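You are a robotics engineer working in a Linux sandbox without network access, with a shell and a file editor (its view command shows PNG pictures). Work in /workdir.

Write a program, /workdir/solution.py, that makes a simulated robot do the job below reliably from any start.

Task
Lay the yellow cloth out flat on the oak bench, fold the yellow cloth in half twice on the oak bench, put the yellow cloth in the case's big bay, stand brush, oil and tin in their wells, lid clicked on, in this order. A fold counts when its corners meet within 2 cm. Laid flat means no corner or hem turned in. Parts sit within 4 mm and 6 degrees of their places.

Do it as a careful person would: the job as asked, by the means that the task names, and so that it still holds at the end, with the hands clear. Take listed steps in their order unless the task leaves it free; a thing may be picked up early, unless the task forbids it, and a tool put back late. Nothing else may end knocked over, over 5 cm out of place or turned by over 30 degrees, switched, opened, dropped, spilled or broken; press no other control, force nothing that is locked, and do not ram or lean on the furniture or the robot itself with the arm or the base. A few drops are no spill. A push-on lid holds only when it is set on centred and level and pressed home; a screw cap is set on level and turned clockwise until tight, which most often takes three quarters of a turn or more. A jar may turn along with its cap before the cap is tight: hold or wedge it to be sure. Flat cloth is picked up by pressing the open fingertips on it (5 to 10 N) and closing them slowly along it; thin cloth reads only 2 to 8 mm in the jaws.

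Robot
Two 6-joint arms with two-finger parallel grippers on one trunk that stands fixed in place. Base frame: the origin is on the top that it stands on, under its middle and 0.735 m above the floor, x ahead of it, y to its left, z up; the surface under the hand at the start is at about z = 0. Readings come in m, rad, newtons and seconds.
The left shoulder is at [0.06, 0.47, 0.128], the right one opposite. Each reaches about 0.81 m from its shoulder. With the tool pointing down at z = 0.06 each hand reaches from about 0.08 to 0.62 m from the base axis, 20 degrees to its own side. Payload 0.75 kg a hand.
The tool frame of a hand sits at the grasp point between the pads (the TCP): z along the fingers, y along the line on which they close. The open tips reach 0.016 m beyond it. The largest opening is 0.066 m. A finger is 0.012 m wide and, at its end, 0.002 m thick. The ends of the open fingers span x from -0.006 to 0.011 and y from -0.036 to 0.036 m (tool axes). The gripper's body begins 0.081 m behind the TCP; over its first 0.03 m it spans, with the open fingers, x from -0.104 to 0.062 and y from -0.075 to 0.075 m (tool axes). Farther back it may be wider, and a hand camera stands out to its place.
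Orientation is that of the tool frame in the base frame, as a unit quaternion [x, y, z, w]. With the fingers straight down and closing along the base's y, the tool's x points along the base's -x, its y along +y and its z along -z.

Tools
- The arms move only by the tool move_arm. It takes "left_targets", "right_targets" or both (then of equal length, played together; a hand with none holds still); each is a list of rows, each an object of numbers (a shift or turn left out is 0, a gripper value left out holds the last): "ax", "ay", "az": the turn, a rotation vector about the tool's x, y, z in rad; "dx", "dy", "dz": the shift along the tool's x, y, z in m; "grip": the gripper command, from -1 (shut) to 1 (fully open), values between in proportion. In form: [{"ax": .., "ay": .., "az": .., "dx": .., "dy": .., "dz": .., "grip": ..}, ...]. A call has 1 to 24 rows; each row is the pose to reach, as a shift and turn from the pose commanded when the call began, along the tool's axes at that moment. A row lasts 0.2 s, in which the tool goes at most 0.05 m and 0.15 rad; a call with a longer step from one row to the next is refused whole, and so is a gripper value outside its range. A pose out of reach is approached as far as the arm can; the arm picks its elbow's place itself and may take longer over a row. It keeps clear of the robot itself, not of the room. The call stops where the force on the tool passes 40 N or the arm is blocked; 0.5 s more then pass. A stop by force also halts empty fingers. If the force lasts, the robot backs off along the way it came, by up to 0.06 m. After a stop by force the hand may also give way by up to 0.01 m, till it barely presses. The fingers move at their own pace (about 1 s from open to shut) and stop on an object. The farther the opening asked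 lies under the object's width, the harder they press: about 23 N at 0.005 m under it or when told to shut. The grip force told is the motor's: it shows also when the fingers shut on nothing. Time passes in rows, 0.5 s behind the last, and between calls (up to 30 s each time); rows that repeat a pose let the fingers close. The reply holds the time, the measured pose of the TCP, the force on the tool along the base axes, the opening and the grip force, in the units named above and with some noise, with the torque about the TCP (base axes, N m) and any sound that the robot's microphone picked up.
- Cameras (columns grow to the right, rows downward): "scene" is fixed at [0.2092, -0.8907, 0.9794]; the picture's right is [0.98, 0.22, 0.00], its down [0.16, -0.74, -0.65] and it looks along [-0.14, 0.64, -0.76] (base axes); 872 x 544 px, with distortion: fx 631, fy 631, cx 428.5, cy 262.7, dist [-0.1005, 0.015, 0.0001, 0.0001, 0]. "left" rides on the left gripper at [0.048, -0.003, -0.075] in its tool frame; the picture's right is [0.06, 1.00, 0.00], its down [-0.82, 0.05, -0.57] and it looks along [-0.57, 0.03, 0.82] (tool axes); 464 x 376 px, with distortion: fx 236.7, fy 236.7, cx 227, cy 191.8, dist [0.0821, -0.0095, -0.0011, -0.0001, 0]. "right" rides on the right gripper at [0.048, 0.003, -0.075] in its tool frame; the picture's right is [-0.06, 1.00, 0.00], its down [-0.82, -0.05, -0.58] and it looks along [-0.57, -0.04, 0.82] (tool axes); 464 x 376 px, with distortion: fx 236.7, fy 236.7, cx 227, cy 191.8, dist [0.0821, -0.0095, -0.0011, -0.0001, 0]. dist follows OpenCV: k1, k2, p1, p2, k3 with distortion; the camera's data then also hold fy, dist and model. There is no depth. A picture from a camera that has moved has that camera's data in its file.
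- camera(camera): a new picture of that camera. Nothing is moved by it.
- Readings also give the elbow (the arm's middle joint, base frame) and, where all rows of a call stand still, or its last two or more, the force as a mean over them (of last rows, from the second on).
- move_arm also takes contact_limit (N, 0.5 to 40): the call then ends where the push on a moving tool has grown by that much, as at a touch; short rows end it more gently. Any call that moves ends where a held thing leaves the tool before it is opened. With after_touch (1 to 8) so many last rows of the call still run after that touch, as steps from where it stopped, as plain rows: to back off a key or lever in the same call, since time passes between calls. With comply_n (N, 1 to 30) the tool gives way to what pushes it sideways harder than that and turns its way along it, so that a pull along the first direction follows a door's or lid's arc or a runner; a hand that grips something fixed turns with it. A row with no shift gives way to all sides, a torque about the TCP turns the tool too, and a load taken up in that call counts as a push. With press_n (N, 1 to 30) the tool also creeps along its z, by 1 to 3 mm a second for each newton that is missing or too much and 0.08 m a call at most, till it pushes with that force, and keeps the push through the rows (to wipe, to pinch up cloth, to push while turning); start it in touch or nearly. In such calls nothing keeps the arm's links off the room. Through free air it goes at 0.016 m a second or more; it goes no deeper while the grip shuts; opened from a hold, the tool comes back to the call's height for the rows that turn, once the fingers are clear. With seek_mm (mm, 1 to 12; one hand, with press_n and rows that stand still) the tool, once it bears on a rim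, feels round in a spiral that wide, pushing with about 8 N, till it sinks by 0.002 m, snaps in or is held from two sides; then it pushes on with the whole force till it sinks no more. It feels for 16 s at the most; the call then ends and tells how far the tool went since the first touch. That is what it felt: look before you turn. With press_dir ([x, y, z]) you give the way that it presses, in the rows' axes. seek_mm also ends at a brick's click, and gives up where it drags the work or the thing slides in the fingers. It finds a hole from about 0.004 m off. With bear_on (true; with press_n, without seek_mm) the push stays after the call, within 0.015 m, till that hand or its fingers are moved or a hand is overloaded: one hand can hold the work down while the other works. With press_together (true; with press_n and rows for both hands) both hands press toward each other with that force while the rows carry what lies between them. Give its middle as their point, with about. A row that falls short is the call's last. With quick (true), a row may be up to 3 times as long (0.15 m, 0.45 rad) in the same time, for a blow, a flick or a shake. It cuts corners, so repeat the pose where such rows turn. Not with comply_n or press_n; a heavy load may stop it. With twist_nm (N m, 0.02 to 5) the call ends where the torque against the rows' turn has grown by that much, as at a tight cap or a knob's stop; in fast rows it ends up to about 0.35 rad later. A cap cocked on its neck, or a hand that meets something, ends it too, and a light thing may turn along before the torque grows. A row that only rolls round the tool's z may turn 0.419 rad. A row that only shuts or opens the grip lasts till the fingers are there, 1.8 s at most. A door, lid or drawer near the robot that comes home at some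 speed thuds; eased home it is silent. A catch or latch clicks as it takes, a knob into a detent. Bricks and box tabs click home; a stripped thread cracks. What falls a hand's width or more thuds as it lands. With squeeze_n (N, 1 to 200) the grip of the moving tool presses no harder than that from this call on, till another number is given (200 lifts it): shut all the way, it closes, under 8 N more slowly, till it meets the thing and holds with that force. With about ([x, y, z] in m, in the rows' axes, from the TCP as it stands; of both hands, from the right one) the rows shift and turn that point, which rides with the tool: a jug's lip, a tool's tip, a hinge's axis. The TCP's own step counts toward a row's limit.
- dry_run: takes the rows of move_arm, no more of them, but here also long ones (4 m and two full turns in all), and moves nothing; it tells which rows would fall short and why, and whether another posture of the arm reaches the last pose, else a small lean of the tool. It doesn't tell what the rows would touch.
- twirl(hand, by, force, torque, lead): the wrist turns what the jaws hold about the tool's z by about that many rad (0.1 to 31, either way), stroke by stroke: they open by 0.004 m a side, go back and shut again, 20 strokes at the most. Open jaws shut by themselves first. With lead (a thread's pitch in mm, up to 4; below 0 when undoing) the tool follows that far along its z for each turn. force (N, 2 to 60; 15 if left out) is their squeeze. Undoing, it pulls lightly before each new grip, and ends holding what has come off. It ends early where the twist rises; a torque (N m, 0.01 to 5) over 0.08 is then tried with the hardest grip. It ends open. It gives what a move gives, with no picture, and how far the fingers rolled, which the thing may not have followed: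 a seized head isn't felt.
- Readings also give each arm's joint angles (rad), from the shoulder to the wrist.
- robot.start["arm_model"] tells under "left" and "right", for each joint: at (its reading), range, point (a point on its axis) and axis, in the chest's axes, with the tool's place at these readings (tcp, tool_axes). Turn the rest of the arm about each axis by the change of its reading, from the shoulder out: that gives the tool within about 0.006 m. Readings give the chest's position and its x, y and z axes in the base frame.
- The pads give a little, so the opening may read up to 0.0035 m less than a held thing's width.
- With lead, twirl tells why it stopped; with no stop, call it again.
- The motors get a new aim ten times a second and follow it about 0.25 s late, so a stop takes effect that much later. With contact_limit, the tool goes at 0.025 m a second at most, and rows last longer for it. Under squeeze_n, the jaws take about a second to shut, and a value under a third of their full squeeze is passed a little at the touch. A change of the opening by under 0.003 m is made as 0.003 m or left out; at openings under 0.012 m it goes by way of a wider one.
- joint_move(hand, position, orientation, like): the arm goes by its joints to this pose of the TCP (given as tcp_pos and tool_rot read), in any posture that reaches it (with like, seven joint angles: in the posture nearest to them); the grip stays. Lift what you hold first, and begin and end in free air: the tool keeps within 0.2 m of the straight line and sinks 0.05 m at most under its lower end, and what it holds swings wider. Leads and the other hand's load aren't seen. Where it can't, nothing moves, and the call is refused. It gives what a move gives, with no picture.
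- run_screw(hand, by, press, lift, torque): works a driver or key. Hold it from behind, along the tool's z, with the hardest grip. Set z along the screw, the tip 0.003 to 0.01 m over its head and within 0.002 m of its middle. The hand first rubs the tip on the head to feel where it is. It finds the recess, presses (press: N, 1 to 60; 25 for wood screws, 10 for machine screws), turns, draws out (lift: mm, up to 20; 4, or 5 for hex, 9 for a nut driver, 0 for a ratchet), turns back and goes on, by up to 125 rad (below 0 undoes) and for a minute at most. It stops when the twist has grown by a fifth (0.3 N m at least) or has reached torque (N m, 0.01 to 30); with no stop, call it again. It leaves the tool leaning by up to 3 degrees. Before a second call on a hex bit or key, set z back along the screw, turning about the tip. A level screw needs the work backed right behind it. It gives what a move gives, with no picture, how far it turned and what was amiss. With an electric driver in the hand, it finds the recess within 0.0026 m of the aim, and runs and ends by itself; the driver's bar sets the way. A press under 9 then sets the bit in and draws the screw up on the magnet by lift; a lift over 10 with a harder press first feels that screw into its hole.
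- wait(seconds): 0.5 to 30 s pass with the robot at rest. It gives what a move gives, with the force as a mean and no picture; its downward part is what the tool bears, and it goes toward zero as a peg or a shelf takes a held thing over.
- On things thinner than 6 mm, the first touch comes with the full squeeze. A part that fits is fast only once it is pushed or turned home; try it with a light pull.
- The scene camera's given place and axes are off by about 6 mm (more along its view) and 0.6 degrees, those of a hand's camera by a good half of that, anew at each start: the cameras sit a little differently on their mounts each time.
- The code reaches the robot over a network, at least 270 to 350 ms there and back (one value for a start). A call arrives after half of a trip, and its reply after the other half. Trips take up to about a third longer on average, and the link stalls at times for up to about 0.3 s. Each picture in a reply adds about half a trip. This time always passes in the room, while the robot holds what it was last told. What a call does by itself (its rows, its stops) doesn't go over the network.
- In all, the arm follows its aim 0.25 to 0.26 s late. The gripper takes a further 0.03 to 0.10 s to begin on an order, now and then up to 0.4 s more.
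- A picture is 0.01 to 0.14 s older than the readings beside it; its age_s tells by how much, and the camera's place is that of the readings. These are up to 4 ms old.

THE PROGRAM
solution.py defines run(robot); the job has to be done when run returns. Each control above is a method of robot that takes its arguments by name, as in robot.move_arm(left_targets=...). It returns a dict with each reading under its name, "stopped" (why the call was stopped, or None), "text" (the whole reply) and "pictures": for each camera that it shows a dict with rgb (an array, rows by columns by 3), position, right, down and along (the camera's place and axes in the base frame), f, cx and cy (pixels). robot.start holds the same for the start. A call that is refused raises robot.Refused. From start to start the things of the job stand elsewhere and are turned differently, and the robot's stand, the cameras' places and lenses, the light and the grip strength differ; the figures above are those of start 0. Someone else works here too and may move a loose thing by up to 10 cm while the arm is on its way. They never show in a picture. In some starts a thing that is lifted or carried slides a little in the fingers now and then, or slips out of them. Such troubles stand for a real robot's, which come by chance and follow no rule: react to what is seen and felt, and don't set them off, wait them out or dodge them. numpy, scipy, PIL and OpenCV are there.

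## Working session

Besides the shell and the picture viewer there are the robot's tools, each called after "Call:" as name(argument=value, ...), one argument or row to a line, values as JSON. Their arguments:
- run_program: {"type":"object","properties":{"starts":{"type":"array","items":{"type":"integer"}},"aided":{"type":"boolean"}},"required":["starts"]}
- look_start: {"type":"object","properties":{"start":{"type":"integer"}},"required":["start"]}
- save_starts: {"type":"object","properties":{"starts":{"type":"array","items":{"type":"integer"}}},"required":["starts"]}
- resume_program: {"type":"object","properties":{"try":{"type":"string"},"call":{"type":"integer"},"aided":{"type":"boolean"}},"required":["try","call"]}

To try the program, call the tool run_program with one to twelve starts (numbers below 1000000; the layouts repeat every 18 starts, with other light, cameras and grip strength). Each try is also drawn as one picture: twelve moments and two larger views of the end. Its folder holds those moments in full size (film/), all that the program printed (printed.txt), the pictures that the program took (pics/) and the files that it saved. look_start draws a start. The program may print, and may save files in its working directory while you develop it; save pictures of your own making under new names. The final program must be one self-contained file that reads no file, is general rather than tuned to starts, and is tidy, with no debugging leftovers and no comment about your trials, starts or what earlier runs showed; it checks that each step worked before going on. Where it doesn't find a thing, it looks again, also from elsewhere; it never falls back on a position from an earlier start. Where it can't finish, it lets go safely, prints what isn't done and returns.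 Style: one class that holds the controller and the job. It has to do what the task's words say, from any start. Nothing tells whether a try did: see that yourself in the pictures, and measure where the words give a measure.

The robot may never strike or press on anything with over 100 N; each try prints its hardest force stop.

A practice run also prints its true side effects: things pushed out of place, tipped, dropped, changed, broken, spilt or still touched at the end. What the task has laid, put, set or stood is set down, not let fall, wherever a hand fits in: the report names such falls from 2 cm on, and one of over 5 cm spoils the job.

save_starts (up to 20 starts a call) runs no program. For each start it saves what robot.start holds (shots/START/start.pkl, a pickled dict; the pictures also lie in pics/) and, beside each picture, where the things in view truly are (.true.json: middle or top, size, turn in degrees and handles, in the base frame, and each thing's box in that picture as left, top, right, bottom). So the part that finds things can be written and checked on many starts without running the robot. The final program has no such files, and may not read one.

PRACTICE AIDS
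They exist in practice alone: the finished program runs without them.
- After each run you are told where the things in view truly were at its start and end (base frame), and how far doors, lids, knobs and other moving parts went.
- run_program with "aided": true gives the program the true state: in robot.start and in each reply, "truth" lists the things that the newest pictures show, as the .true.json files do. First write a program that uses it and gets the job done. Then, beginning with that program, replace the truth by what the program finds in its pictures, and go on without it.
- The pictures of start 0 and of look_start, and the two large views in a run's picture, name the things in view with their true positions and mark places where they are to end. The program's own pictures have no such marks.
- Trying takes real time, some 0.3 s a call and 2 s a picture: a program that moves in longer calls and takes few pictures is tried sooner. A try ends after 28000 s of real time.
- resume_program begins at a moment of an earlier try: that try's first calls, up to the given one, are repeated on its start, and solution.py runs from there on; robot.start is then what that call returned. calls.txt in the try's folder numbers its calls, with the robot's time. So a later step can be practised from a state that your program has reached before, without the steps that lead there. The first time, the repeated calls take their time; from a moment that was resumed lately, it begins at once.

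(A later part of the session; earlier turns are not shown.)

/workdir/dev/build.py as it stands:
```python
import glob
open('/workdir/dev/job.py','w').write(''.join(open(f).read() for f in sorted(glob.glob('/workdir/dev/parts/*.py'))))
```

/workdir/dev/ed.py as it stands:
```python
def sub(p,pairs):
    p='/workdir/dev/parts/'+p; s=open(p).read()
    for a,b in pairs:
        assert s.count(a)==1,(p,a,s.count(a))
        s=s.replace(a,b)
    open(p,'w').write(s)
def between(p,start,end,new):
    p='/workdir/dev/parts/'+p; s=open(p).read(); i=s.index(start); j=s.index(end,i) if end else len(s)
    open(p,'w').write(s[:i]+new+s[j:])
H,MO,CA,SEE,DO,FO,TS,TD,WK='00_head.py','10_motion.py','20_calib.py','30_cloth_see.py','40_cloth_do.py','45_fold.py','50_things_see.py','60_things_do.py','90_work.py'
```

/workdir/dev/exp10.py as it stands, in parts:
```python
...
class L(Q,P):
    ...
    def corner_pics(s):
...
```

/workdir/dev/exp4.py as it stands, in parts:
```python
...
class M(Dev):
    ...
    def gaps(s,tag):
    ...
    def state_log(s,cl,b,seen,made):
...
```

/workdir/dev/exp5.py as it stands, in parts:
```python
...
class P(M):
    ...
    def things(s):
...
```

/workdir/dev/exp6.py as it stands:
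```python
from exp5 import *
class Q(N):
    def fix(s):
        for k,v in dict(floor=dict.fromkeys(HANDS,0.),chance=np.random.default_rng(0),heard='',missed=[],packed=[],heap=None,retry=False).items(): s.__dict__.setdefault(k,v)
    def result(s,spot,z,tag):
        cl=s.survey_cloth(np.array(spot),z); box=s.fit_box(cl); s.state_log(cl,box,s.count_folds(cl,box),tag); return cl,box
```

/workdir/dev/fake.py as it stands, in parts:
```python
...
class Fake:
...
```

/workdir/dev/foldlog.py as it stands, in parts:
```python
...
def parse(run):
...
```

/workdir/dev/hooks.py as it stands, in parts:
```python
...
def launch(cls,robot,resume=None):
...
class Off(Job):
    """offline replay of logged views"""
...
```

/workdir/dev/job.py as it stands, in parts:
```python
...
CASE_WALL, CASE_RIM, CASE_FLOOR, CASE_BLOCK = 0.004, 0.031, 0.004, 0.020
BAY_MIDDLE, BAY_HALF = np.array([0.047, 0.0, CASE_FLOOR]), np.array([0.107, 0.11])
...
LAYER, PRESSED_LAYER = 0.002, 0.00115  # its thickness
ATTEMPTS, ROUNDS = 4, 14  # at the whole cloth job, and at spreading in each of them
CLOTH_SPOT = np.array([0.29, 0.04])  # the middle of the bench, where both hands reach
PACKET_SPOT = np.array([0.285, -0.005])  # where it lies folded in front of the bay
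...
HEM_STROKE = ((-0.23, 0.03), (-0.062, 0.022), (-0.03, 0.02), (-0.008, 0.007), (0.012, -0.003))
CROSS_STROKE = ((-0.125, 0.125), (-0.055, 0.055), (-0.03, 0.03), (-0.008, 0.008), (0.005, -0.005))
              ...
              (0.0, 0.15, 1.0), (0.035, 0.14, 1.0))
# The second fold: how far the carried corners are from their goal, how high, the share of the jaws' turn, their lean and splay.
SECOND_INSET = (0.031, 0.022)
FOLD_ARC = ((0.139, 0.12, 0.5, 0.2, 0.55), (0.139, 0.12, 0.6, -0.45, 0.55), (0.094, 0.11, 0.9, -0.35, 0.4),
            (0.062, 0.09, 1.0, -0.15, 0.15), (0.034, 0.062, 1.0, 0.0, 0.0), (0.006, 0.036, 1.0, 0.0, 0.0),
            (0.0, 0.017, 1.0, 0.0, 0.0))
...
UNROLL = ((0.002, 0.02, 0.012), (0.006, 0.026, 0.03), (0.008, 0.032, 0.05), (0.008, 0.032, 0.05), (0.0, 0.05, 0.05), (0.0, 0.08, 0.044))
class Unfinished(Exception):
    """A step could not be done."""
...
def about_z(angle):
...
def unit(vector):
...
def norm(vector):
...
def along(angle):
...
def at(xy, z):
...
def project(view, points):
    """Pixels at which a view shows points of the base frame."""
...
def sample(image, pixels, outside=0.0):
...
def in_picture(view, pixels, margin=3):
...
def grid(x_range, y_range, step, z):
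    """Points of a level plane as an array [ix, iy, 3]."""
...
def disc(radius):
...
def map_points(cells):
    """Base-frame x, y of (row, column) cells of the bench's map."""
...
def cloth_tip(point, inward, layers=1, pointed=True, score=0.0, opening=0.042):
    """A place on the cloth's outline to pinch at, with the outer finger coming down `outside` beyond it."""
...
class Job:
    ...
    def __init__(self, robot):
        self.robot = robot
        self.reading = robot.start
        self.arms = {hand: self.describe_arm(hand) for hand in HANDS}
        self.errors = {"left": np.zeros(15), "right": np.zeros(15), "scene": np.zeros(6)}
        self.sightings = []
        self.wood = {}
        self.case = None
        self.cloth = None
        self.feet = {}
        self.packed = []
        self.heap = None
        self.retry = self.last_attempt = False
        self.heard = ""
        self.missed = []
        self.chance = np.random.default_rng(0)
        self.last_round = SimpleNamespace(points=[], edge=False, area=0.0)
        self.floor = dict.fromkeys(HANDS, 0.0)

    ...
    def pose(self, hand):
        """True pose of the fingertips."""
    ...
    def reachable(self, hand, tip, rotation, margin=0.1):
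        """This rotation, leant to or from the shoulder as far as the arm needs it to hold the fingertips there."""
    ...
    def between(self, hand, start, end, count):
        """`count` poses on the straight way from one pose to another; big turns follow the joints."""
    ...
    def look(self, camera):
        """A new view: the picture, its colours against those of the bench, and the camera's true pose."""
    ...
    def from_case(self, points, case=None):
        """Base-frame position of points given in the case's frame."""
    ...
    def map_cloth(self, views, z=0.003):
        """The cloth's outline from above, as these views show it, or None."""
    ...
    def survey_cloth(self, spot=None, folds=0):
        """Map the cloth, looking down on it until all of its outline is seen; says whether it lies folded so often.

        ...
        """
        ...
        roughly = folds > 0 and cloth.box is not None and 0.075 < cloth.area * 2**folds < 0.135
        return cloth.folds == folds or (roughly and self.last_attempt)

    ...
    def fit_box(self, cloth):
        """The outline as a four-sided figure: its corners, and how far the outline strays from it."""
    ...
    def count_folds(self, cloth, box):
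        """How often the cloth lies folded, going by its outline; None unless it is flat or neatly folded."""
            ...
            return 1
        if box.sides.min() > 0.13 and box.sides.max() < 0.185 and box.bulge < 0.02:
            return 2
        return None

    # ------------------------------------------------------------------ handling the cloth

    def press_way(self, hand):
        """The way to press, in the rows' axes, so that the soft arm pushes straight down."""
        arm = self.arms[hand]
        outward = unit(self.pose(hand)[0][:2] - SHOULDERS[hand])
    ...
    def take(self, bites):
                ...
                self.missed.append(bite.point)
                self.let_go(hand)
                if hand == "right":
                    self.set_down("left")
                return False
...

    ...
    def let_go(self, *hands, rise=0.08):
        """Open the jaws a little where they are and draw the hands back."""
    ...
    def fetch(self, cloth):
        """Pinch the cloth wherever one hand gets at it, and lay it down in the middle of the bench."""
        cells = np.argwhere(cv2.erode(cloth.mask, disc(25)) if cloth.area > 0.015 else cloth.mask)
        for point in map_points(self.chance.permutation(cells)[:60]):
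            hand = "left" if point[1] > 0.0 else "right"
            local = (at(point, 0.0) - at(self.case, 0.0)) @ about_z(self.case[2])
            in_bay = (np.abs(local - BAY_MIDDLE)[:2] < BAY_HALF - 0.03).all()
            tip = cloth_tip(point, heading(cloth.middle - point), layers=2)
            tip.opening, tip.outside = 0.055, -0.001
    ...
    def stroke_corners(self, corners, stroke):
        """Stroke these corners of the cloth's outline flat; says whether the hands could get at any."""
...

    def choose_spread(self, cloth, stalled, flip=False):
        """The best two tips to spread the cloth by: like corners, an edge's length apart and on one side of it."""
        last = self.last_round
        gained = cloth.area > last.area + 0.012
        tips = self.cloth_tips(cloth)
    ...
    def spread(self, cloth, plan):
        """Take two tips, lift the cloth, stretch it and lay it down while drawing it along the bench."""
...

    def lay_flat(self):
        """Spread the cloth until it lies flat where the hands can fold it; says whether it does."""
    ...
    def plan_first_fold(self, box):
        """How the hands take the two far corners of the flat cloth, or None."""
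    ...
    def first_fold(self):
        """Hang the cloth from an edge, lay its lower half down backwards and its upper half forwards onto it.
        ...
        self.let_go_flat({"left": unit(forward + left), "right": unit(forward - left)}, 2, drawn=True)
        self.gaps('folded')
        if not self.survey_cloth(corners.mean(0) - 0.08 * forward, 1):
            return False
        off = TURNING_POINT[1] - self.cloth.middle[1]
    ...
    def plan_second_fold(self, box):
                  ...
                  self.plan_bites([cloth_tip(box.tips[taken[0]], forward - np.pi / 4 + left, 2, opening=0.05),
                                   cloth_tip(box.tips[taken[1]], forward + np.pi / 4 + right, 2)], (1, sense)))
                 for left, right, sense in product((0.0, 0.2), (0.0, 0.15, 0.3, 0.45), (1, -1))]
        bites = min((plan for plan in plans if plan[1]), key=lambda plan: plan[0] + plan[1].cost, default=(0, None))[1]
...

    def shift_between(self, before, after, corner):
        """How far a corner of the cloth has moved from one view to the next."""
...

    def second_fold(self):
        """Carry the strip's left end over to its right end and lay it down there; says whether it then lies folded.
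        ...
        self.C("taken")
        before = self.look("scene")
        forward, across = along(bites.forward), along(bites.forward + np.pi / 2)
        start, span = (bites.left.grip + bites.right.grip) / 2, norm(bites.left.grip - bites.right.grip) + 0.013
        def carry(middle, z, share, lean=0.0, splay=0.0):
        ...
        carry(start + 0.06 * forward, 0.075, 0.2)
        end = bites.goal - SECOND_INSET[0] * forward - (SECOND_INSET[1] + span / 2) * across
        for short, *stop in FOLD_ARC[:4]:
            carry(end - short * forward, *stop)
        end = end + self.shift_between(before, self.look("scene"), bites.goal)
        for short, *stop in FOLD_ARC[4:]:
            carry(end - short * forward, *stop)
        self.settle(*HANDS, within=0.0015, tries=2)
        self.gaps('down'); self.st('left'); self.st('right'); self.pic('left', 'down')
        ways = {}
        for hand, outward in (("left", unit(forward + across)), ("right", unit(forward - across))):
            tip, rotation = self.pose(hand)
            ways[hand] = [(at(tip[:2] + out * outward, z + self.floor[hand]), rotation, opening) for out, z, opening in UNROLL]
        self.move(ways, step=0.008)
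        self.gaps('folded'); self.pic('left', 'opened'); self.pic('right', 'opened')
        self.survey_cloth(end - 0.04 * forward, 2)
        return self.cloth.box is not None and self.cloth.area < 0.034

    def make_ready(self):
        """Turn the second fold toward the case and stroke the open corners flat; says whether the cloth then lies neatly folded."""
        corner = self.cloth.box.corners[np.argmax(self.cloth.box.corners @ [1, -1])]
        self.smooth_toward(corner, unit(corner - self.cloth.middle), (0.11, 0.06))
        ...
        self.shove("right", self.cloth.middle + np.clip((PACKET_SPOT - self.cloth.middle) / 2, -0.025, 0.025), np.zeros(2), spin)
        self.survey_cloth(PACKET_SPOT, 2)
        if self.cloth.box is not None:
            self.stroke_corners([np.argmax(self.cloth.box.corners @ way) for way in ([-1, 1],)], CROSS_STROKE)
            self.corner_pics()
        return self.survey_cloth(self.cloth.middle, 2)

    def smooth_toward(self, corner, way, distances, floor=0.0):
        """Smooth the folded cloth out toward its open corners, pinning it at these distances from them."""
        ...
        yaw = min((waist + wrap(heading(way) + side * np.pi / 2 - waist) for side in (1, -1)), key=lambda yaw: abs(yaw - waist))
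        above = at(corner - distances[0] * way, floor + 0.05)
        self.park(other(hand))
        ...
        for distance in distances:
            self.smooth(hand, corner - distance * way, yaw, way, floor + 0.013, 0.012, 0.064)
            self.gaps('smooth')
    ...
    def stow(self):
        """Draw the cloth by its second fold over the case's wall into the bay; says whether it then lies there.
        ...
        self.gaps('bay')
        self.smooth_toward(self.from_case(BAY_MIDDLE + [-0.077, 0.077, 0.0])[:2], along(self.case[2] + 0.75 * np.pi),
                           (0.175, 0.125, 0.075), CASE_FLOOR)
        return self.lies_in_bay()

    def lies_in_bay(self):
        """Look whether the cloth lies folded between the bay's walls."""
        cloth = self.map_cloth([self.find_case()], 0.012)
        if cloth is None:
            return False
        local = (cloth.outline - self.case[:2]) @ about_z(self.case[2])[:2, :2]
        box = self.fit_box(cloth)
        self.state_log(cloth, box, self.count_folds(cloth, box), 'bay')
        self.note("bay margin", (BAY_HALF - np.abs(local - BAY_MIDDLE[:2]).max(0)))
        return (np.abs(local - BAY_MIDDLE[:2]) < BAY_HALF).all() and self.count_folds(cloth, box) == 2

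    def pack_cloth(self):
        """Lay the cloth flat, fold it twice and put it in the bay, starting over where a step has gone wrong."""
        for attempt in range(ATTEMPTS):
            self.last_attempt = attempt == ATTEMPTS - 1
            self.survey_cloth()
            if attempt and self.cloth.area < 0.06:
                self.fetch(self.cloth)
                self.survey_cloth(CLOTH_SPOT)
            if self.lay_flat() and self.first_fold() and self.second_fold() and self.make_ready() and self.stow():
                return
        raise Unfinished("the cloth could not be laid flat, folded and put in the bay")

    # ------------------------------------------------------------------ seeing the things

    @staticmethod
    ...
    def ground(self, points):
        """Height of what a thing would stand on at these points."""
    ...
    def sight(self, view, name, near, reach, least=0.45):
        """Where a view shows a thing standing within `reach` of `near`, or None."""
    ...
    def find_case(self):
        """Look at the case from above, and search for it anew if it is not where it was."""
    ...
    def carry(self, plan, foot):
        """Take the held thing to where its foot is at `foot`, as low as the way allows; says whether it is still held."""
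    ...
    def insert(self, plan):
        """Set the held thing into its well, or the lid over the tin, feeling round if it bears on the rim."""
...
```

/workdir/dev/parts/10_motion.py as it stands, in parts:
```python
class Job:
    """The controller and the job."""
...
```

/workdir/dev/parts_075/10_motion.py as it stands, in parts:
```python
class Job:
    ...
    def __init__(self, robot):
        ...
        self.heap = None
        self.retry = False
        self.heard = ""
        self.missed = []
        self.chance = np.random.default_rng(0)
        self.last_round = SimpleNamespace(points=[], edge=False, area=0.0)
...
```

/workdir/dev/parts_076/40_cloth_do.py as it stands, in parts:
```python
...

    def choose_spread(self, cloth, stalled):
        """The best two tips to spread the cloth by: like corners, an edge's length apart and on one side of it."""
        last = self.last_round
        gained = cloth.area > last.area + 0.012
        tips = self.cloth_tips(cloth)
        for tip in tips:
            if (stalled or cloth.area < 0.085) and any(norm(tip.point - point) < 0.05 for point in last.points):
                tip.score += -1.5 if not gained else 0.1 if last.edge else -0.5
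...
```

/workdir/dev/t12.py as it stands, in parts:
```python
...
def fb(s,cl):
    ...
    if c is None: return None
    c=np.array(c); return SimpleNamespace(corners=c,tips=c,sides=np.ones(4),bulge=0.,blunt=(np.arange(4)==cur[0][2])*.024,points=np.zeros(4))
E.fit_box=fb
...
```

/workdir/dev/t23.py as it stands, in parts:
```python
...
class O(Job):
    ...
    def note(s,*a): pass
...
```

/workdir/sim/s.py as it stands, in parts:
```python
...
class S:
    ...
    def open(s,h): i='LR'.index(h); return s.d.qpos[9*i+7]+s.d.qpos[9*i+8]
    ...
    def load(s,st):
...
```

```bash
cd /workdir/dev; cp -r parts parts_077; cat > /tmp/x.py <<'EOF'
from ed import *
sub(H,[
('''ATTEMPTS, ROUNDS = 4, 14  # at the whole cloth job, and at spreading in each of them
''','''ROUNDS = 14  # of spreading, in one attempt at the cloth
LEEWAYS = (1.0, 1.0, 1.3, np.inf)  # how far out of square the folded cloth may be, attempt by attempt
'''),
('''# The second fold: how far the carried corners are from their goal, how high, the share of the jaws' turn, their lean and splay.
SECOND_INSET = (0.031, 0.022)
''','''SECOND_INSET = np.array([0.02, 0.026])  # of the second fold's pinch from the corner beneath, along the strip and across it
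# The second fold: how far the carried corners are from their goal, how high, the share of the jaws' turn, their lean and splay.
'''),
])
sub(MO,[
('''        self.retry = self.last_attempt = False
''','''        self.retry = False
        self.leeway = LEEWAYS[0]
        self.open_side = np.zeros(2)
'''),
])
sub(SEE,[
('''(roughly and self.last_attempt)''','''(roughly and self.leeway == LEEWAYS[-1])'''),
('''        if box.sides.min() > 0.13 and box.sides.max() < 0.185 and box.bulge < 0.02:
            return 2
        return None
''','''        if box.sides.min() > 0.13 and box.sides.max() < 0.185 and box.bulge < 0.02:
            return 2
        return None

    @staticmethod
    def skew(box):
        """How far the twice folded cloth is out of square; under 1 its corners meet."""
        return max(np.abs(box.sides - 0.157).max() / 0.009, box.blunt.max() / 0.0105, box.bulge / 0.005)
'''),
])
sub(DO,[
('''        """Pinch the cloth wherever one hand gets at it, and lay it down in the middle of the bench."""
        cells = np.argwhere(cv2.erode(cloth.mask, disc(25)) if cloth.area > 0.015 else cloth.mask)
        for point in map_points(self.chance.permutation(cells)[:60]):
''','''        """Pinch the cloth wherever one hand gets at it, and lay it down in the middle of the bench.

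        Folded cloth is taken toward its open side, where the top layer comes off the others.
        """
        cells = np.argwhere(cv2.erode(cloth.mask, disc(25)) if cloth.area > 0.015 else cloth.mask)
        for point in sorted(map_points(self.chance.permutation(cells)[:60]), key=lambda point: -point @ self.open_side):
'''),
('''        self.let_go(hand)
        self.last_round = SimpleNamespace(points=[], edge=False, area=0.0)
''','''            self.open_side = np.zeros(2)
        self.let_go(hand)
        self.last_round = SimpleNamespace(points=[], edge=False, area=0.0)
'''),
('''    def choose_spread(self, cloth, stalled, flip=False):
        """The best two tips to spread the cloth by: like corners, an edge's length apart and on one side of it."""
        last = self.last_round
''','''    def choose_spread(self, cloth, stalled):
        """The best two tips to spread the cloth by: like corners, an edge's length apart and on one side of it.

        Cloth that is open but for a corner is turned over, so that a corner tucked under it comes to lie on top.
        """
        last, flip = self.last_round, cloth.area > 0.088 and cloth.folds != 0
'''),
])
between(DO,'    def lay_flat(self):',None,'''    def stroke_open(self):
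        """Stroke the blunt corners of a cloth that lies nearly flat, and once more if that has helped but not done."""
        for _ in range(2):
            blunt = self.cloth.box.blunt
            if not self.stroke_corners([k for k in np.argsort(-blunt)[:2] if blunt[k] > 0.011], HEM_STROKE):
                return
            if self.survey_cloth(CLOTH_SPOT) or self.cloth.box is None or self.cloth.box.blunt.sum() > blunt.sum() - 0.008:
                return

    def lay_flat(self):
        """Spread the cloth until it lies flat where the hands can fold it; says whether it does."""
        best, stalls = 0.0, 0
        for _ in range(ROUNDS):
            if self.cloth.box is not None and self.cloth.area > (0.084 if stalls else 0.091):
                self.stroke_open()
            cloth = self.cloth
            if cloth.folds == 0 and self.plan_first_fold(cloth.box):
                return True
            on_bench = self.ground(np.c_[cloth.outline, np.zeros(len(cloth.outline))]).mean() < 0.3 * CASE_BLOCK
            plan = on_bench and not cloth.folds and stalls < 4 and self.choose_spread(cloth, stalls > 0)
            if plan:
                self.spread(cloth, plan)
            else:
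                self.fetch(cloth)
            self.survey_cloth(CLOTH_SPOT)
            best = max(best, cloth.area) if plan else 0.0
            stalls = stalls + 1 if self.cloth.area < best + 0.003 else 0
        return False
''')
sub(FO,[
('''        self.gaps('folded')
        if not self.survey_cloth(corners.mean(0) - 0.08 * forward, 1):''','''        self.gaps('folded')
        self.open_side = forward
        if not self.survey_cloth(corners.mean(0) - 0.08 * forward, 1):'''),
('''cloth_tip(box.tips[taken[1]], forward + np.pi / 4 + right, 2)], (1, sense)))
                 for left, right, sense in product((0.0, 0.2), (0.0, 0.15, 0.3, 0.45), (1, -1))]''',
'''cloth_tip(box.tips[taken[1]], forward + np.pi / 4 + right, 2)], (1, 1)))
                 for left, right in product((0.0, 0.2), (0.0, 0.15, 0.3, 0.45))]'''),
('''        before = self.look("scene")
''',''),
('''        end = bites.goal - SECOND_INSET[0] * forward - (SECOND_INSET[1] + span / 2) * across
        for short, *stop in FOLD_ARC[:4]:
            carry(end - short * forward, *stop)
        end = end + self.shift_between(before, self.look("scene"), bites.goal)
        for short, *stop in FOLD_ARC[4:]:
            carry(end - short * forward, *stop)
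''','''        goal, self.open_side = bites.goal, unit(forward + across)
        for short, *stop in FOLD_ARC:
            carry(goal - (SECOND_INSET + [short, span / 2]) @ [forward, across], *stop)
            if 0.0 < short < 0.04:
                goal = self.corner_beneath(goal)
'''),
('''        for hand, outward in (("left", unit(forward + across)), ("right", unit(forward - across))):
            tip, rotation = self.pose(hand)
            ways[hand] = [(at(tip[:2] + out * outward, z + self.floor[hand]), rotation, opening) for out, z, opening in UNROLL]
''','''        for hand, outward in (("left", unit(forward + across)), ("right", unit(forward - across))):
            grip, rotation = self.pose(hand)
            tips = [(at(grip[:2] + out * outward, z + self.floor[hand]), opening) for out, z, opening in UNROLL]
            ways[hand] = [(tip, self.reachable(hand, tip, rotation), opening) for tip, opening in tips]
'''),
('''        self.survey_cloth(end - 0.04 * forward, 2)
''','''        self.survey_cloth(goal - 0.075 * (forward + across), 2)
'''),
('''        self.survey_cloth(PACKET_SPOT, 2)
        if self.cloth.box is not None:
            self.stroke_corners([np.argmax(self.cloth.box.corners @ way) for way in ([-1, 1],)], CROSS_STROKE)
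            self.corner_pics()
        return self.survey_cloth(self.cloth.middle, 2)
''','''        self.open_side = along(self.case[2] + 0.75 * np.pi)
        self.survey_cloth(PACKET_SPOT, 2)
        if self.cloth.box is not None:
            self.stroke_corners([np.argmax(self.cloth.box.corners @ self.open_side)], CROSS_STROKE)
        return self.survey_cloth(self.cloth.middle, 2) and self.skew(self.cloth.box) < self.leeway
'''),
('''    def smooth_toward(self, corner, way, distances, floor=0.0):''','''    def smooth_toward(self, corner, way, distances):'''),
('''at(corner - distances[0] * way, floor + 0.05)''','''at(corner - distances[0] * way, 0.05)'''),
('''way, floor + 0.013, 0.012, 0.064)''','''way, 0.013, 0.012, 0.064)'''),
('''        self.smooth_toward(self.from_case(BAY_MIDDLE + [-0.077, 0.077, 0.0])[:2], along(self.case[2] + 0.75 * np.pi),
                           (0.175, 0.125, 0.075), CASE_FLOOR)
''',''),
('''        corner = self.cloth.box.corners[np.argmax(self.cloth.box.corners @ [1, -1])]''','''        corner = self.cloth.box.corners[np.argmax(self.cloth.box.corners @ self.open_side)]'''),
])
between(FO,'    def shift_between','    def second_fold','''    def corner_beneath(self, guess):
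        """Where the left hand, just short of it, sees the strip's open corner; `guess` if it has no clear sight."""
        view = self.look("left")
        points = at(guess, 2 * LAYER) + grid((-0.05, 0.05), (-0.05, 0.05), 0.001, 0.0)
        pixels = project(view, points)
        seen = in_picture(view, pixels) & (sample(view.robot, pixels) < 0.5)
        yellow = (seen & (sample(view.yellowness - view.redness, pixels) > 0.34)).astype(np.uint8)
        beyond = cv2.morphologyEx(yellow, cv2.MORPH_OPEN, disc(1)) * ((points - self.pose("left")[0])[..., :2] @ self.open_side)
        corner = points[beyond > beyond.max() - 0.002].mean(0)
        clear = beyond.max() > 0.018 and seen[norm(points - corner) < 0.005].mean() > 0.85
        self.note("beneath", guess, corner[:2], beyond.max().round(3), seen[norm(points - corner) < 0.005].mean().round(2)); self.gaps('beneath')
        return corner[:2] if clear and np.abs(corner[:2] - guess).max() < 0.045 else guess

''')
between(FO,'    def lies_in_bay',None,'''    def lies_in_bay(self):
        """Look whether the cloth lies neatly folded between the bay's walls."""
        cloth = self.map_cloth([self.find_case()], 0.012)
        box = cloth and self.fit_box(cloth)
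        if box is None:
            return False
        self.cloth.box = box
        local = (cloth.outline - self.case[:2]) @ about_z(self.case[2])[:2, :2]
        self.state_log(cloth, box, self.count_folds(cloth, box), 'bay')
        self.note("bay margin", (BAY_HALF - np.abs(local - BAY_MIDDLE[:2]).max(0)), "skew", self.skew(box))
        return (np.abs(local - BAY_MIDDLE[:2]) < BAY_HALF).all() and self.skew(box) < self.leeway

    def pack_cloth(self):
        """Lay the cloth flat, fold it twice and put it in the bay, starting over where a step has gone wrong."""
        for self.leeway in LEEWAYS:
            self.survey_cloth()
            if self.open_side.any():
                self.fetch(self.cloth)
                self.survey_cloth(CLOTH_SPOT)
            if self.lay_flat() and self.first_fold() and self.second_fold() and self.make_ready() and self.stow():
                if self.skew(self.cloth.box) > 1.0:
                    print("The cloth is in the bay, but its corners may not meet within 2 cm.")
                return
        raise Unfinished("the cloth could not be laid flat, folded and put in the bay")
''')
EOF
PYTHONPATH=. python3 /tmp/x.py && python3 build.py && cat /workdir/solution.py && grep -n "ATTEMPTS\|last_attempt" job.py exp*.py; cat fake.py | head -80
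```

```text
import sys; sys.path.insert(0,'/workdir/dev')
from exp10 import *
class Exp(L):
    until=9999
    def close(s,c,tag):
        T=s.T()[c]; hand='left' if T[1]>0 else 'right'
        s.look_down(hand,T[:2],0.1); s.views[-1]['tag']=tag
    def strokes(s):
        cl=s.cloth
        if cl.box is not None and s.stroke_corners([k for k in np.argsort(-cl.box.blunt)[:2] if cl.box.blunt[k] > 0.011], HEM_STROKE): s.survey_cloth(CLOTH_SPOT)
    def stretch(s,*a):
        r=L.stretch(s,*a); s.pic('scene','hang'); return r
    def work(s):
        for h in HANDS: s.sync(h)
        s.close(1,'close')
        s.spread(s.cloth,s.choose_spread(s.cloth,False,True)); s.survey_cloth(CLOTH_SPOT); s.close(1,'close')
        s.strokes(); s.close(1,'close')
        s.spread(s.cloth,s.choose_spread(s.cloth,False,False)); s.survey_cloth(CLOTH_SPOT); s.close(1,'close')
def run(robot): launch(Exp,robot,'/workdir/runs/076_start1/ck_198.pkl')
exp10.py:2:J.ATTEMPTS=1
"""kinematic stand-in robot, to catch plain errors before a run"""
import sys; sys.path.insert(0,'/workdir/dev')
from hooks import *
class Fake:
    class Refused(Exception): pass
    def __init__(s,k):
        s.start=pickle.load(open(f'/workdir/shots/{k}/start.pkl','rb')); s.r={k:v for k,v in s.start.items() if k not in('pictures','arm_model')}
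        import json,glob
        s.start['truth']=s.r['truth']=json.load(open(glob.glob(f'/workdir/shots/{k}/pics/*scene*.true.json')[0]))
        T=s.r['truth']; s.start['truth']=s.r['truth']=T if isinstance(T,list) else T['things']
        s.r['text']=''; s.r['stopped']=None
    def move_arm(s,**k):
        for h in HANDS:
            rows=k.get(h+'_targets')
            if not rows: continue
            assert len(rows)<=24
            r=rows[-1]; R=Rotation.from_quat(s.r[h+'_tool_rot']).as_matrix()
            s.r[h+'_tcp_pos']=np.array(s.r[h+'_tcp_pos'])+R@[r['dx'],r['dy'],r['dz']]
            s.r[h+'_tool_rot']=Rotation.from_matrix(R@turn([r['ax'],r['ay'],r['az']])).as_quat()
            if 'grip' in r: s.r[h+'_opening']=max(.002,(r['grip']+1)/2*OPEN)
        s.r['clock']+=.2*len(k.get('left_targets') or k['right_targets'])+.8
        return dict(s.r)
    def joint_move(s,**k): return dict(s.r)
    def wait(s,**k): return dict(s.r)
    def camera(s,camera): return dict(pictures={camera:s.start['pictures'][camera]},text='',stopped=None)
    def dry_run(s,**k): return dict(text='',stopped=None)
```

```bash
cd /workdir/dev; cat > /tmp/x.py <<'EOF'
from ed import *
sub(SEE,[
('''    @staticmethod
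    def skew(box):
        """How far the twice folded cloth is out of square; under 1 its corners meet."""
        return max(''','''    def skew(self):
        """How far the twice folded cloth is out of square; under 1 its corners meet."""
        box = self.cloth.box
        return np.inf if box is None else max('''),
])
sub(DO,[
('''            plan = on_bench and not cloth.folds and stalls < 4 and''','''            folded = cloth.folds or self.open_side.any()
            plan = on_bench and not folded and stalls < 4 and'''),
])
sub(FO,[('self.skew(self.cloth.box) < self.leeway','self.skew() < self.leeway')])
between(FO,'    def lies_in_bay',None,'''    def lies_in_bay(self):
        """Look whether the cloth lies neatly folded between the bay's walls."""
        cloth = self.map_cloth([self.find_case()], 0.012)
        if cloth is None:
            return False
        self.cloth, cloth.box = cloth, self.fit_box(cloth)
        local = (cloth.outline - self.case[:2]) @ about_z(self.case[2])[:2, :2]
        self.state_log(cloth, cloth.box, self.count_folds(cloth, cloth.box), 'bay')
        self.note("bay margin", (BAY_HALF - np.abs(local - BAY_MIDDLE[:2]).max(0)), "skew", self.skew())
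        return (np.abs(local - BAY_MIDDLE[:2]) < BAY_HALF).all() and self.skew() < self.leeway

    def pack_cloth(self):
        """Lay the cloth flat, fold it twice and put it in the bay, starting over where a step has gone wrong."""
        for leeway in LEEWAYS:
            self.leeway = leeway
            self.survey_cloth()
            if self.lay_flat() and self.first_fold() and self.second_fold() and self.make_ready() and self.stow():
                if self.skew() > 1.0:
                    print("The cloth is in the bay, but its corners may not meet within 2 cm.")
                return
        raise Unfinished("the cloth could not be laid flat, folded and put in the bay")
''')
EOF
PYTHONPATH=. python3 /tmp/x.py && python3 build.py
cat > exp11.py <<'EOF'
from exp6 import *
class L(Q,P):
    tt=P.tt; until=1350; end=1480
    def survey_cloth(s,spot=None,folds=0):
        if not folds and s.reading['clock']>s.until or s.reading['clock']>s.end+40: raise Unfinished('time')
        return M.survey_cloth(s,spot,folds)
    def fetch(s,cl):
        s.say('FETCH',s.open_side); Job.fetch(s,cl)
    def lies_in_bay(s):
        r=Job.lies_in_bay(s); s.say('IN BAY',r); return r
    def pack(s,name):
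        if s.reading['clock']>s.end: raise Unfinished('time')
        s.say('PACK',name); Job.pack(s,name)
    def lab(s):
        Job.work(s); s.look('scene'); s.things(); s.gaps('end')
EOF
cat > ../solution.py <<'EOF'
import sys; sys.path.insert(0,'/workdir/dev')
from exp11 import *
class Exp(L):
    def work(s): s.lab()
def run(robot): launch(Exp,robot)
EOF
sed -e 's/sides=np.ones(4)/sides=np.ones(4)*cur[0][3]/' -e 's/^steps=.*/S=lambda *L:[(*x,.157)[:4] for x in L]\nONE=[(None,None,0),(None,FAR,3),(None,FAR,2),(None,FAR,1),(None,NEAR,0),(None,NEAR,0),(0,NEAR,1),(0,NEAR,-1),(1,B(.18,.336,-.07,.24),-1),(1,ST,-1),(2,PK,-1),(2,P2,-1)]\nBY=B(.21,.365,-.365,-.21)\nsteps=iter(S(*ONE,(2,P2,-1,.18),(2,P2,-1),(2,BY,-1),(None,None,0),(0,NEAR,-1),(1,ST,-1),(2,PK,-1),*[(2,P2,-1)]*9))/' t12.py > t26.py
time python3 t26.py 13; grep -v "pic \|CLOTH\|GAPS" ../tmp/log.txt | cut -c1-170 | tail -70
```

```text
StopIteration
[366 t=132 rt=19] closed right [0.205  0.174  0.0047] off [ 17.2 -16.2  -4.6] F [-0.1, 0.5, -1.1] open 0.002 0.1
[367 t=133 rt=19] pinch right [0.18  0.198] yaw 0.79 tilt 0.6 True 0.002
[375 t=145 rt=19] beneath [ 0.336 -0.114] [ 0.3355 -0.1145] 0.0 0.0
[377 t=147 rt=19] beneath [ 0.336 -0.114] [ 0.3355 -0.1145] 0.0 0.0
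[380 t=150 rt=19]  left [ 0.3095 -0.0938  0.0172] off [-0.5  0.2  0.2] F [-0.3, 0.4, 0.7] open 0.002 0.0
[380 t=150 rt=19]  right [ 0.1915 -0.0952  0.0091] off [-0.3 -1.2 -7.9] F [-0.1, 0.5, -1.1] open 0.002 0.1
[389 t=111 rt=20] STATE seen 2 made 2 area 0.025 open 0.3 ([157, 157, 157, 157], 0, [0, 0, 0, 0], [0.0, 0.0, 0.0, 0.0])
[393 t=121 rt=20] smoothed right [ 0.2832 -0.0587  0.0126] off [ 18.6 -18.3  -0.4] F [-0.1, 0.5, -1.1] open 0.064 0.1
[397 t=129 rt=20] smoothed right [ 0.319  -0.0925  0.012 ] off [ 19.1 -16.8  -1. ] F [-0.1, 0.5, -1.1] open 0.064 0.1
[401 t=139 rt=20] shoved right [ 0.2739 -0.0242  0.009 ] off [ 1.8 -4.3 -3. ] F [-0.1, 0.5, -1.1] open 0.06 0.1
[402 t=143 rt=20] shoved right [ 0.2779 -0.0228  0.009 ] off [ 5.8 -2.8 -3. ] F [-0.1, 0.5, -1.1] open 0.06 0.1
[408 t=111 rt=20] STATE seen 2 made 2 area 0.025 open 0.3 ([157, 157, 157, 157], 0, [0, 0, 0, 0], [0.0, 0.0, 0.0, 0.0])
[408 t=111 rt=20] STROKES 1 [('left', np.float64(0.025))]
[416 t=132 rt=20] stroked, wanted [0.1857 0.0873 0.0048] left [0.1863 0.0864 0.0131] off [-59.4  59.1  -1.7] F [-0.3, 0.4, 0.7] open 0.028 0.0
[423 t=108 rt=21] STATE seen 2 made 2 area 0.025 open 0.3 ([157, 157, 157, 157], 0, [0, 0, 0, 0], [0.0, 0.0, 0.0, 0.0])
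[427 t=118 rt=21] sighted right [0. 0.]
[429 t=124 rt=21] closed right [ 0.2794 -0.0459  0.0109] off [ 0.4 25.1 -1.3] F [-0.1, 0.5, -1.1] open 0.002 0.1
[430 t=125 rt=21] pinch right [ 0.279 -0.085] yaw -0.0 tilt 0.0 True 0.002
[443 t=149 rt=21] IN BAY False
[446 t=104 rt=22] STATE seen 2 made 0 area 0.025 open 0.3 ([157, 157, 157, 157], 0, [0, 0, 0, 0], [0.0, 0.0, 0.0, 0.0])
[446 t=104 rt=22] FETCH [-0.7011  0.713 ]
[450 t=119 rt=22] closed left [0.2305 0.015  0.0084] off [ 25.5 -12.3  -0.9] F [-0.3, 0.4, 0.7] open 0.002 0.0
[451 t=120 rt=22] pinch left [0.179 0.039] yaw 1.15 tilt 0.0 True 0.002
[458 t=103 rt=22] STATE seen 2 made 0 area 0.025 open 0.3 ([157, 157, 157, 157], 0, [0, 0, 0, 0], [0.0, 0.0, 0.0, 0.0])
[458 t=103 rt=22] FETCH [0. 0.]
[461 t=113 rt=22] closed left [0.2833 0.0133 0.0079] off [ -4.5 -27.7  -1.4] F [-0.3, 0.4, 0.7] open 0.002 0.0
[462 t=114 rt=22] pinch left [0.293 0.069] yaw -0.18 tilt 0.0 True 0.002
[469 t=102 rt=23] STATE seen 2 made 0 area 0.025 open 0.3 ([157, 157, 157, 157], 0, [0, 0, 0, 0], [0.0, 0.0, 0.0, 0.0])
[469 t=102 rt=23] FETCH [0. 0.]
[472 t=113 rt=23] closed left [0.2579 0.0049 0.0079] off [ 24.8 -13.7  -1.4] F [-0.3, 0.4, 0.7] open 0.002 0.0
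[473 t=114 rt=23] pinch left [0.208 0.032] yaw 1.08 tilt 0.0 True 0.002
[480 t=103 rt=23] STATE seen 2 made 0 area 0.025 open 0.3 ([157, 157, 157, 157], 0, [0, 0, 0, 0], [0.0, 0.0, 0.0, 0.0])
[480 t=103 rt=23] FETCH [0. 0.]
[483 t=113 rt=23] closed left [0.3086 0.0422 0.0079] off [-13.7 -24.3  -1.4] F [-0.3, 0.4, 0.7] open 0.002 0.0
[484 t=114 rt=23] pinch left [0.337 0.091] yaw -0.54 tilt 0.0 True 0.002
[491 t=102 rt=24] STATE seen 2 made 0 area 0.025 open 0.3 ([157, 157, 157, 157], 0, [0, 0, 0, 0], [0.0, 0.0, 0.0, 0.0])
[491 t=102 rt=24] FETCH [0. 0.]
[494 t=111 rt=24] closed left [0.2799 0.0194 0.0078] off [  0.2 -28.1  -1.5] F [-0.3, 0.4, 0.7] open 0.002 0.0
[495 t=112 rt=24] pinch left [0.28  0.076] yaw -0.01 tilt 0.0 True 0.002
[502 t=102 rt=24] STATE seen 2 made 0 area 0.025 open 0.3 ([157, 157, 157, 157], 0, [0, 0, 0, 0], [0.0, 0.0, 0.0, 0.0])
[502 t=102 rt=24] FETCH [0. 0.]
[505 t=112 rt=25] closed left [ 0.2878 -0.0222  0.008 ] off [ 13.4 -25.   -1.3] F [-0.3, 0.4, 0.7] open 0.002 0.0
[506 t=113 rt=25] pinch left [0.261 0.028] yaw 0.49 tilt 0.0 True 0.002
[513 t=102 rt=25] STATE seen 2 made 0 area 0.025 open 0.3 ([157, 157, 157, 157], 0, [0, 0, 0, 0], [0.0, 0.0, 0.0, 0.0])
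[513 t=102 rt=25] FETCH [0. 0.]
[516 t=112 rt=25] closed left [0.2806 0.0134 0.0079] off [ -0.9 -28.1  -1.4] F [-0.3, 0.4, 0.7] open 0.002 0.0
[517 t=113 rt=25] pinch left [0.283 0.07 ] yaw -0.05 tilt 0.0 True 0.002
Traceback (most recent call last):
  File "/workdir/dev/hooks.py", line 62, in launch
    try: s.work()
         ~~~~~~^^
  File "/workdir/solution.py", line 4, in work
    def work(s): s.lab()
                 ~~~~~^^
  File "/workdir/dev/exp11.py", line 15, in lab
    Job.work(s); s.look('scene'); s.things(); s.gaps('end')
    ~~~~~~~~^^^
  File "/workdir/dev/job.py", line 2152, in work
    self.pack_cloth()
    ~~~~~~~~~~~~~~~^^
  File "/workdir/dev/job.py", line 1706, in pack_cloth
    if self.lay_flat() and self.first_fold() and self.second_fold() and self.make_ready() and self.stow():
       ~~~~~~~~~~~~~^^
  File "/workdir/dev/job.py", line 1451, in lay_flat
  File "/workdir/dev/t26.py", line 22, in sv
    cur[0]=next(steps); s.reading['clock']=s.robot.r['clock']=100; return real(s,*a)
           ~~~~^^^^^^^
StopIteration
[521 t=124 rt=25] END
real	0m25.739s
user	0m24.732s
sys	0m1.072s
```

```bash
cd /workdir/dev; cat > t27.py <<'EOF'
from fake import *
from exp11 import L
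from foldlog import parse
os.chdir('/workdir/tmp')
for k in (8,9,5):
    name=f'076_start{k}'; n=[n for n,t in parse(name) if t.startswith('STATE') and 'made bay' in t][-1]
    f=Fake(k); s=L(f,f'/workdir/runs/{name}/ck_{n}.pkl'); s.reading=pickle.load(open(f'/workdir/runs/{name}/ck_{n}.pkl','rb'))['reading']; f.r.update({a:b for a,b in s.reading.items() if a!='pictures'}); f.r['text']=''
    off=Off(name); i=s.maps[-1]['views'][-1]; cl=s.map_cloth([off.view(i)],0.012); s.open_side=along(s.case[2]+.75*np.pi)
    s.fetch(cl); print(open('log.txt').read()[:900], s.pose('right')[0], cl.middle)
EOF
python3 t27.py 2>&1 | cut -c1-200
```

```text
Traceback (most recent call last):
  File "/workdir/dev/t27.py", line 8, in <module>
    off=Off(name); i=s.maps[-1]['views'][-1]; cl=s.map_cloth([off.view(i)],0.012); s.open_side=along(s.case[2]+.75*np.pi)
                     ~~~~~~^^^^
IndexError: list index out of range
```

```bash
cd /workdir/dev; sed -i 's/i=s.maps\[-1\]\[.views.\]\[-1\]/i=max(j for j,e in enumerate(off.L) if e["n"]<=n)/' t27.py; python3 t27.py 2>&1 | cut -c1-200
```

```text
[352 t=757 rt=0] FETCH [-0.7082  0.706 ]
[355 t=766 rt=0] closed right [ 0.2529 -0.2788  0.0155] off [ 19.3 -18.1  -0.8] F [-5.7, -3.9, -4.4] open 0.002 0.0
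[356 t=767 rt=0] pinch right [ 0.213 -0.241] yaw 0.81 tilt 0.0 True 0.002
 [0.2927 0.1183 0.1304] [ 0.2605 -0.2865]
[340 t=727 rt=0] FETCH [-0.7078  0.7065]
[343 t=736 rt=0] closed right [ 0.2781 -0.2771  0.0153] off [ 19.2 -20.7  -1. ] F [-5.2, -4.9, -4.3] open 0.002 0.0
[344 t=737 rt=0] pinch right [ 0.24  -0.235] yaw 0.72 tilt 0.0 True 0.002
 [0.2805 0.1201 0.1283] [ 0.2803 -0.2808]
[431 t=935 rt=0] FETCH [-0.704   0.7102]
[434 t=944 rt=0] closed right [ 0.2727 -0.269   0.0152] off [ 21.4 -18.2  -1.1] F [-4.8, -3.4, -4.0] open 0.002 0.1
[435 t=945 rt=0] pinch right [ 0.229 -0.233] yaw 0.9 tilt 0.0 True 0.002
 [0.2871 0.1195 0.1272] [ 0.2867 -0.2789]
```

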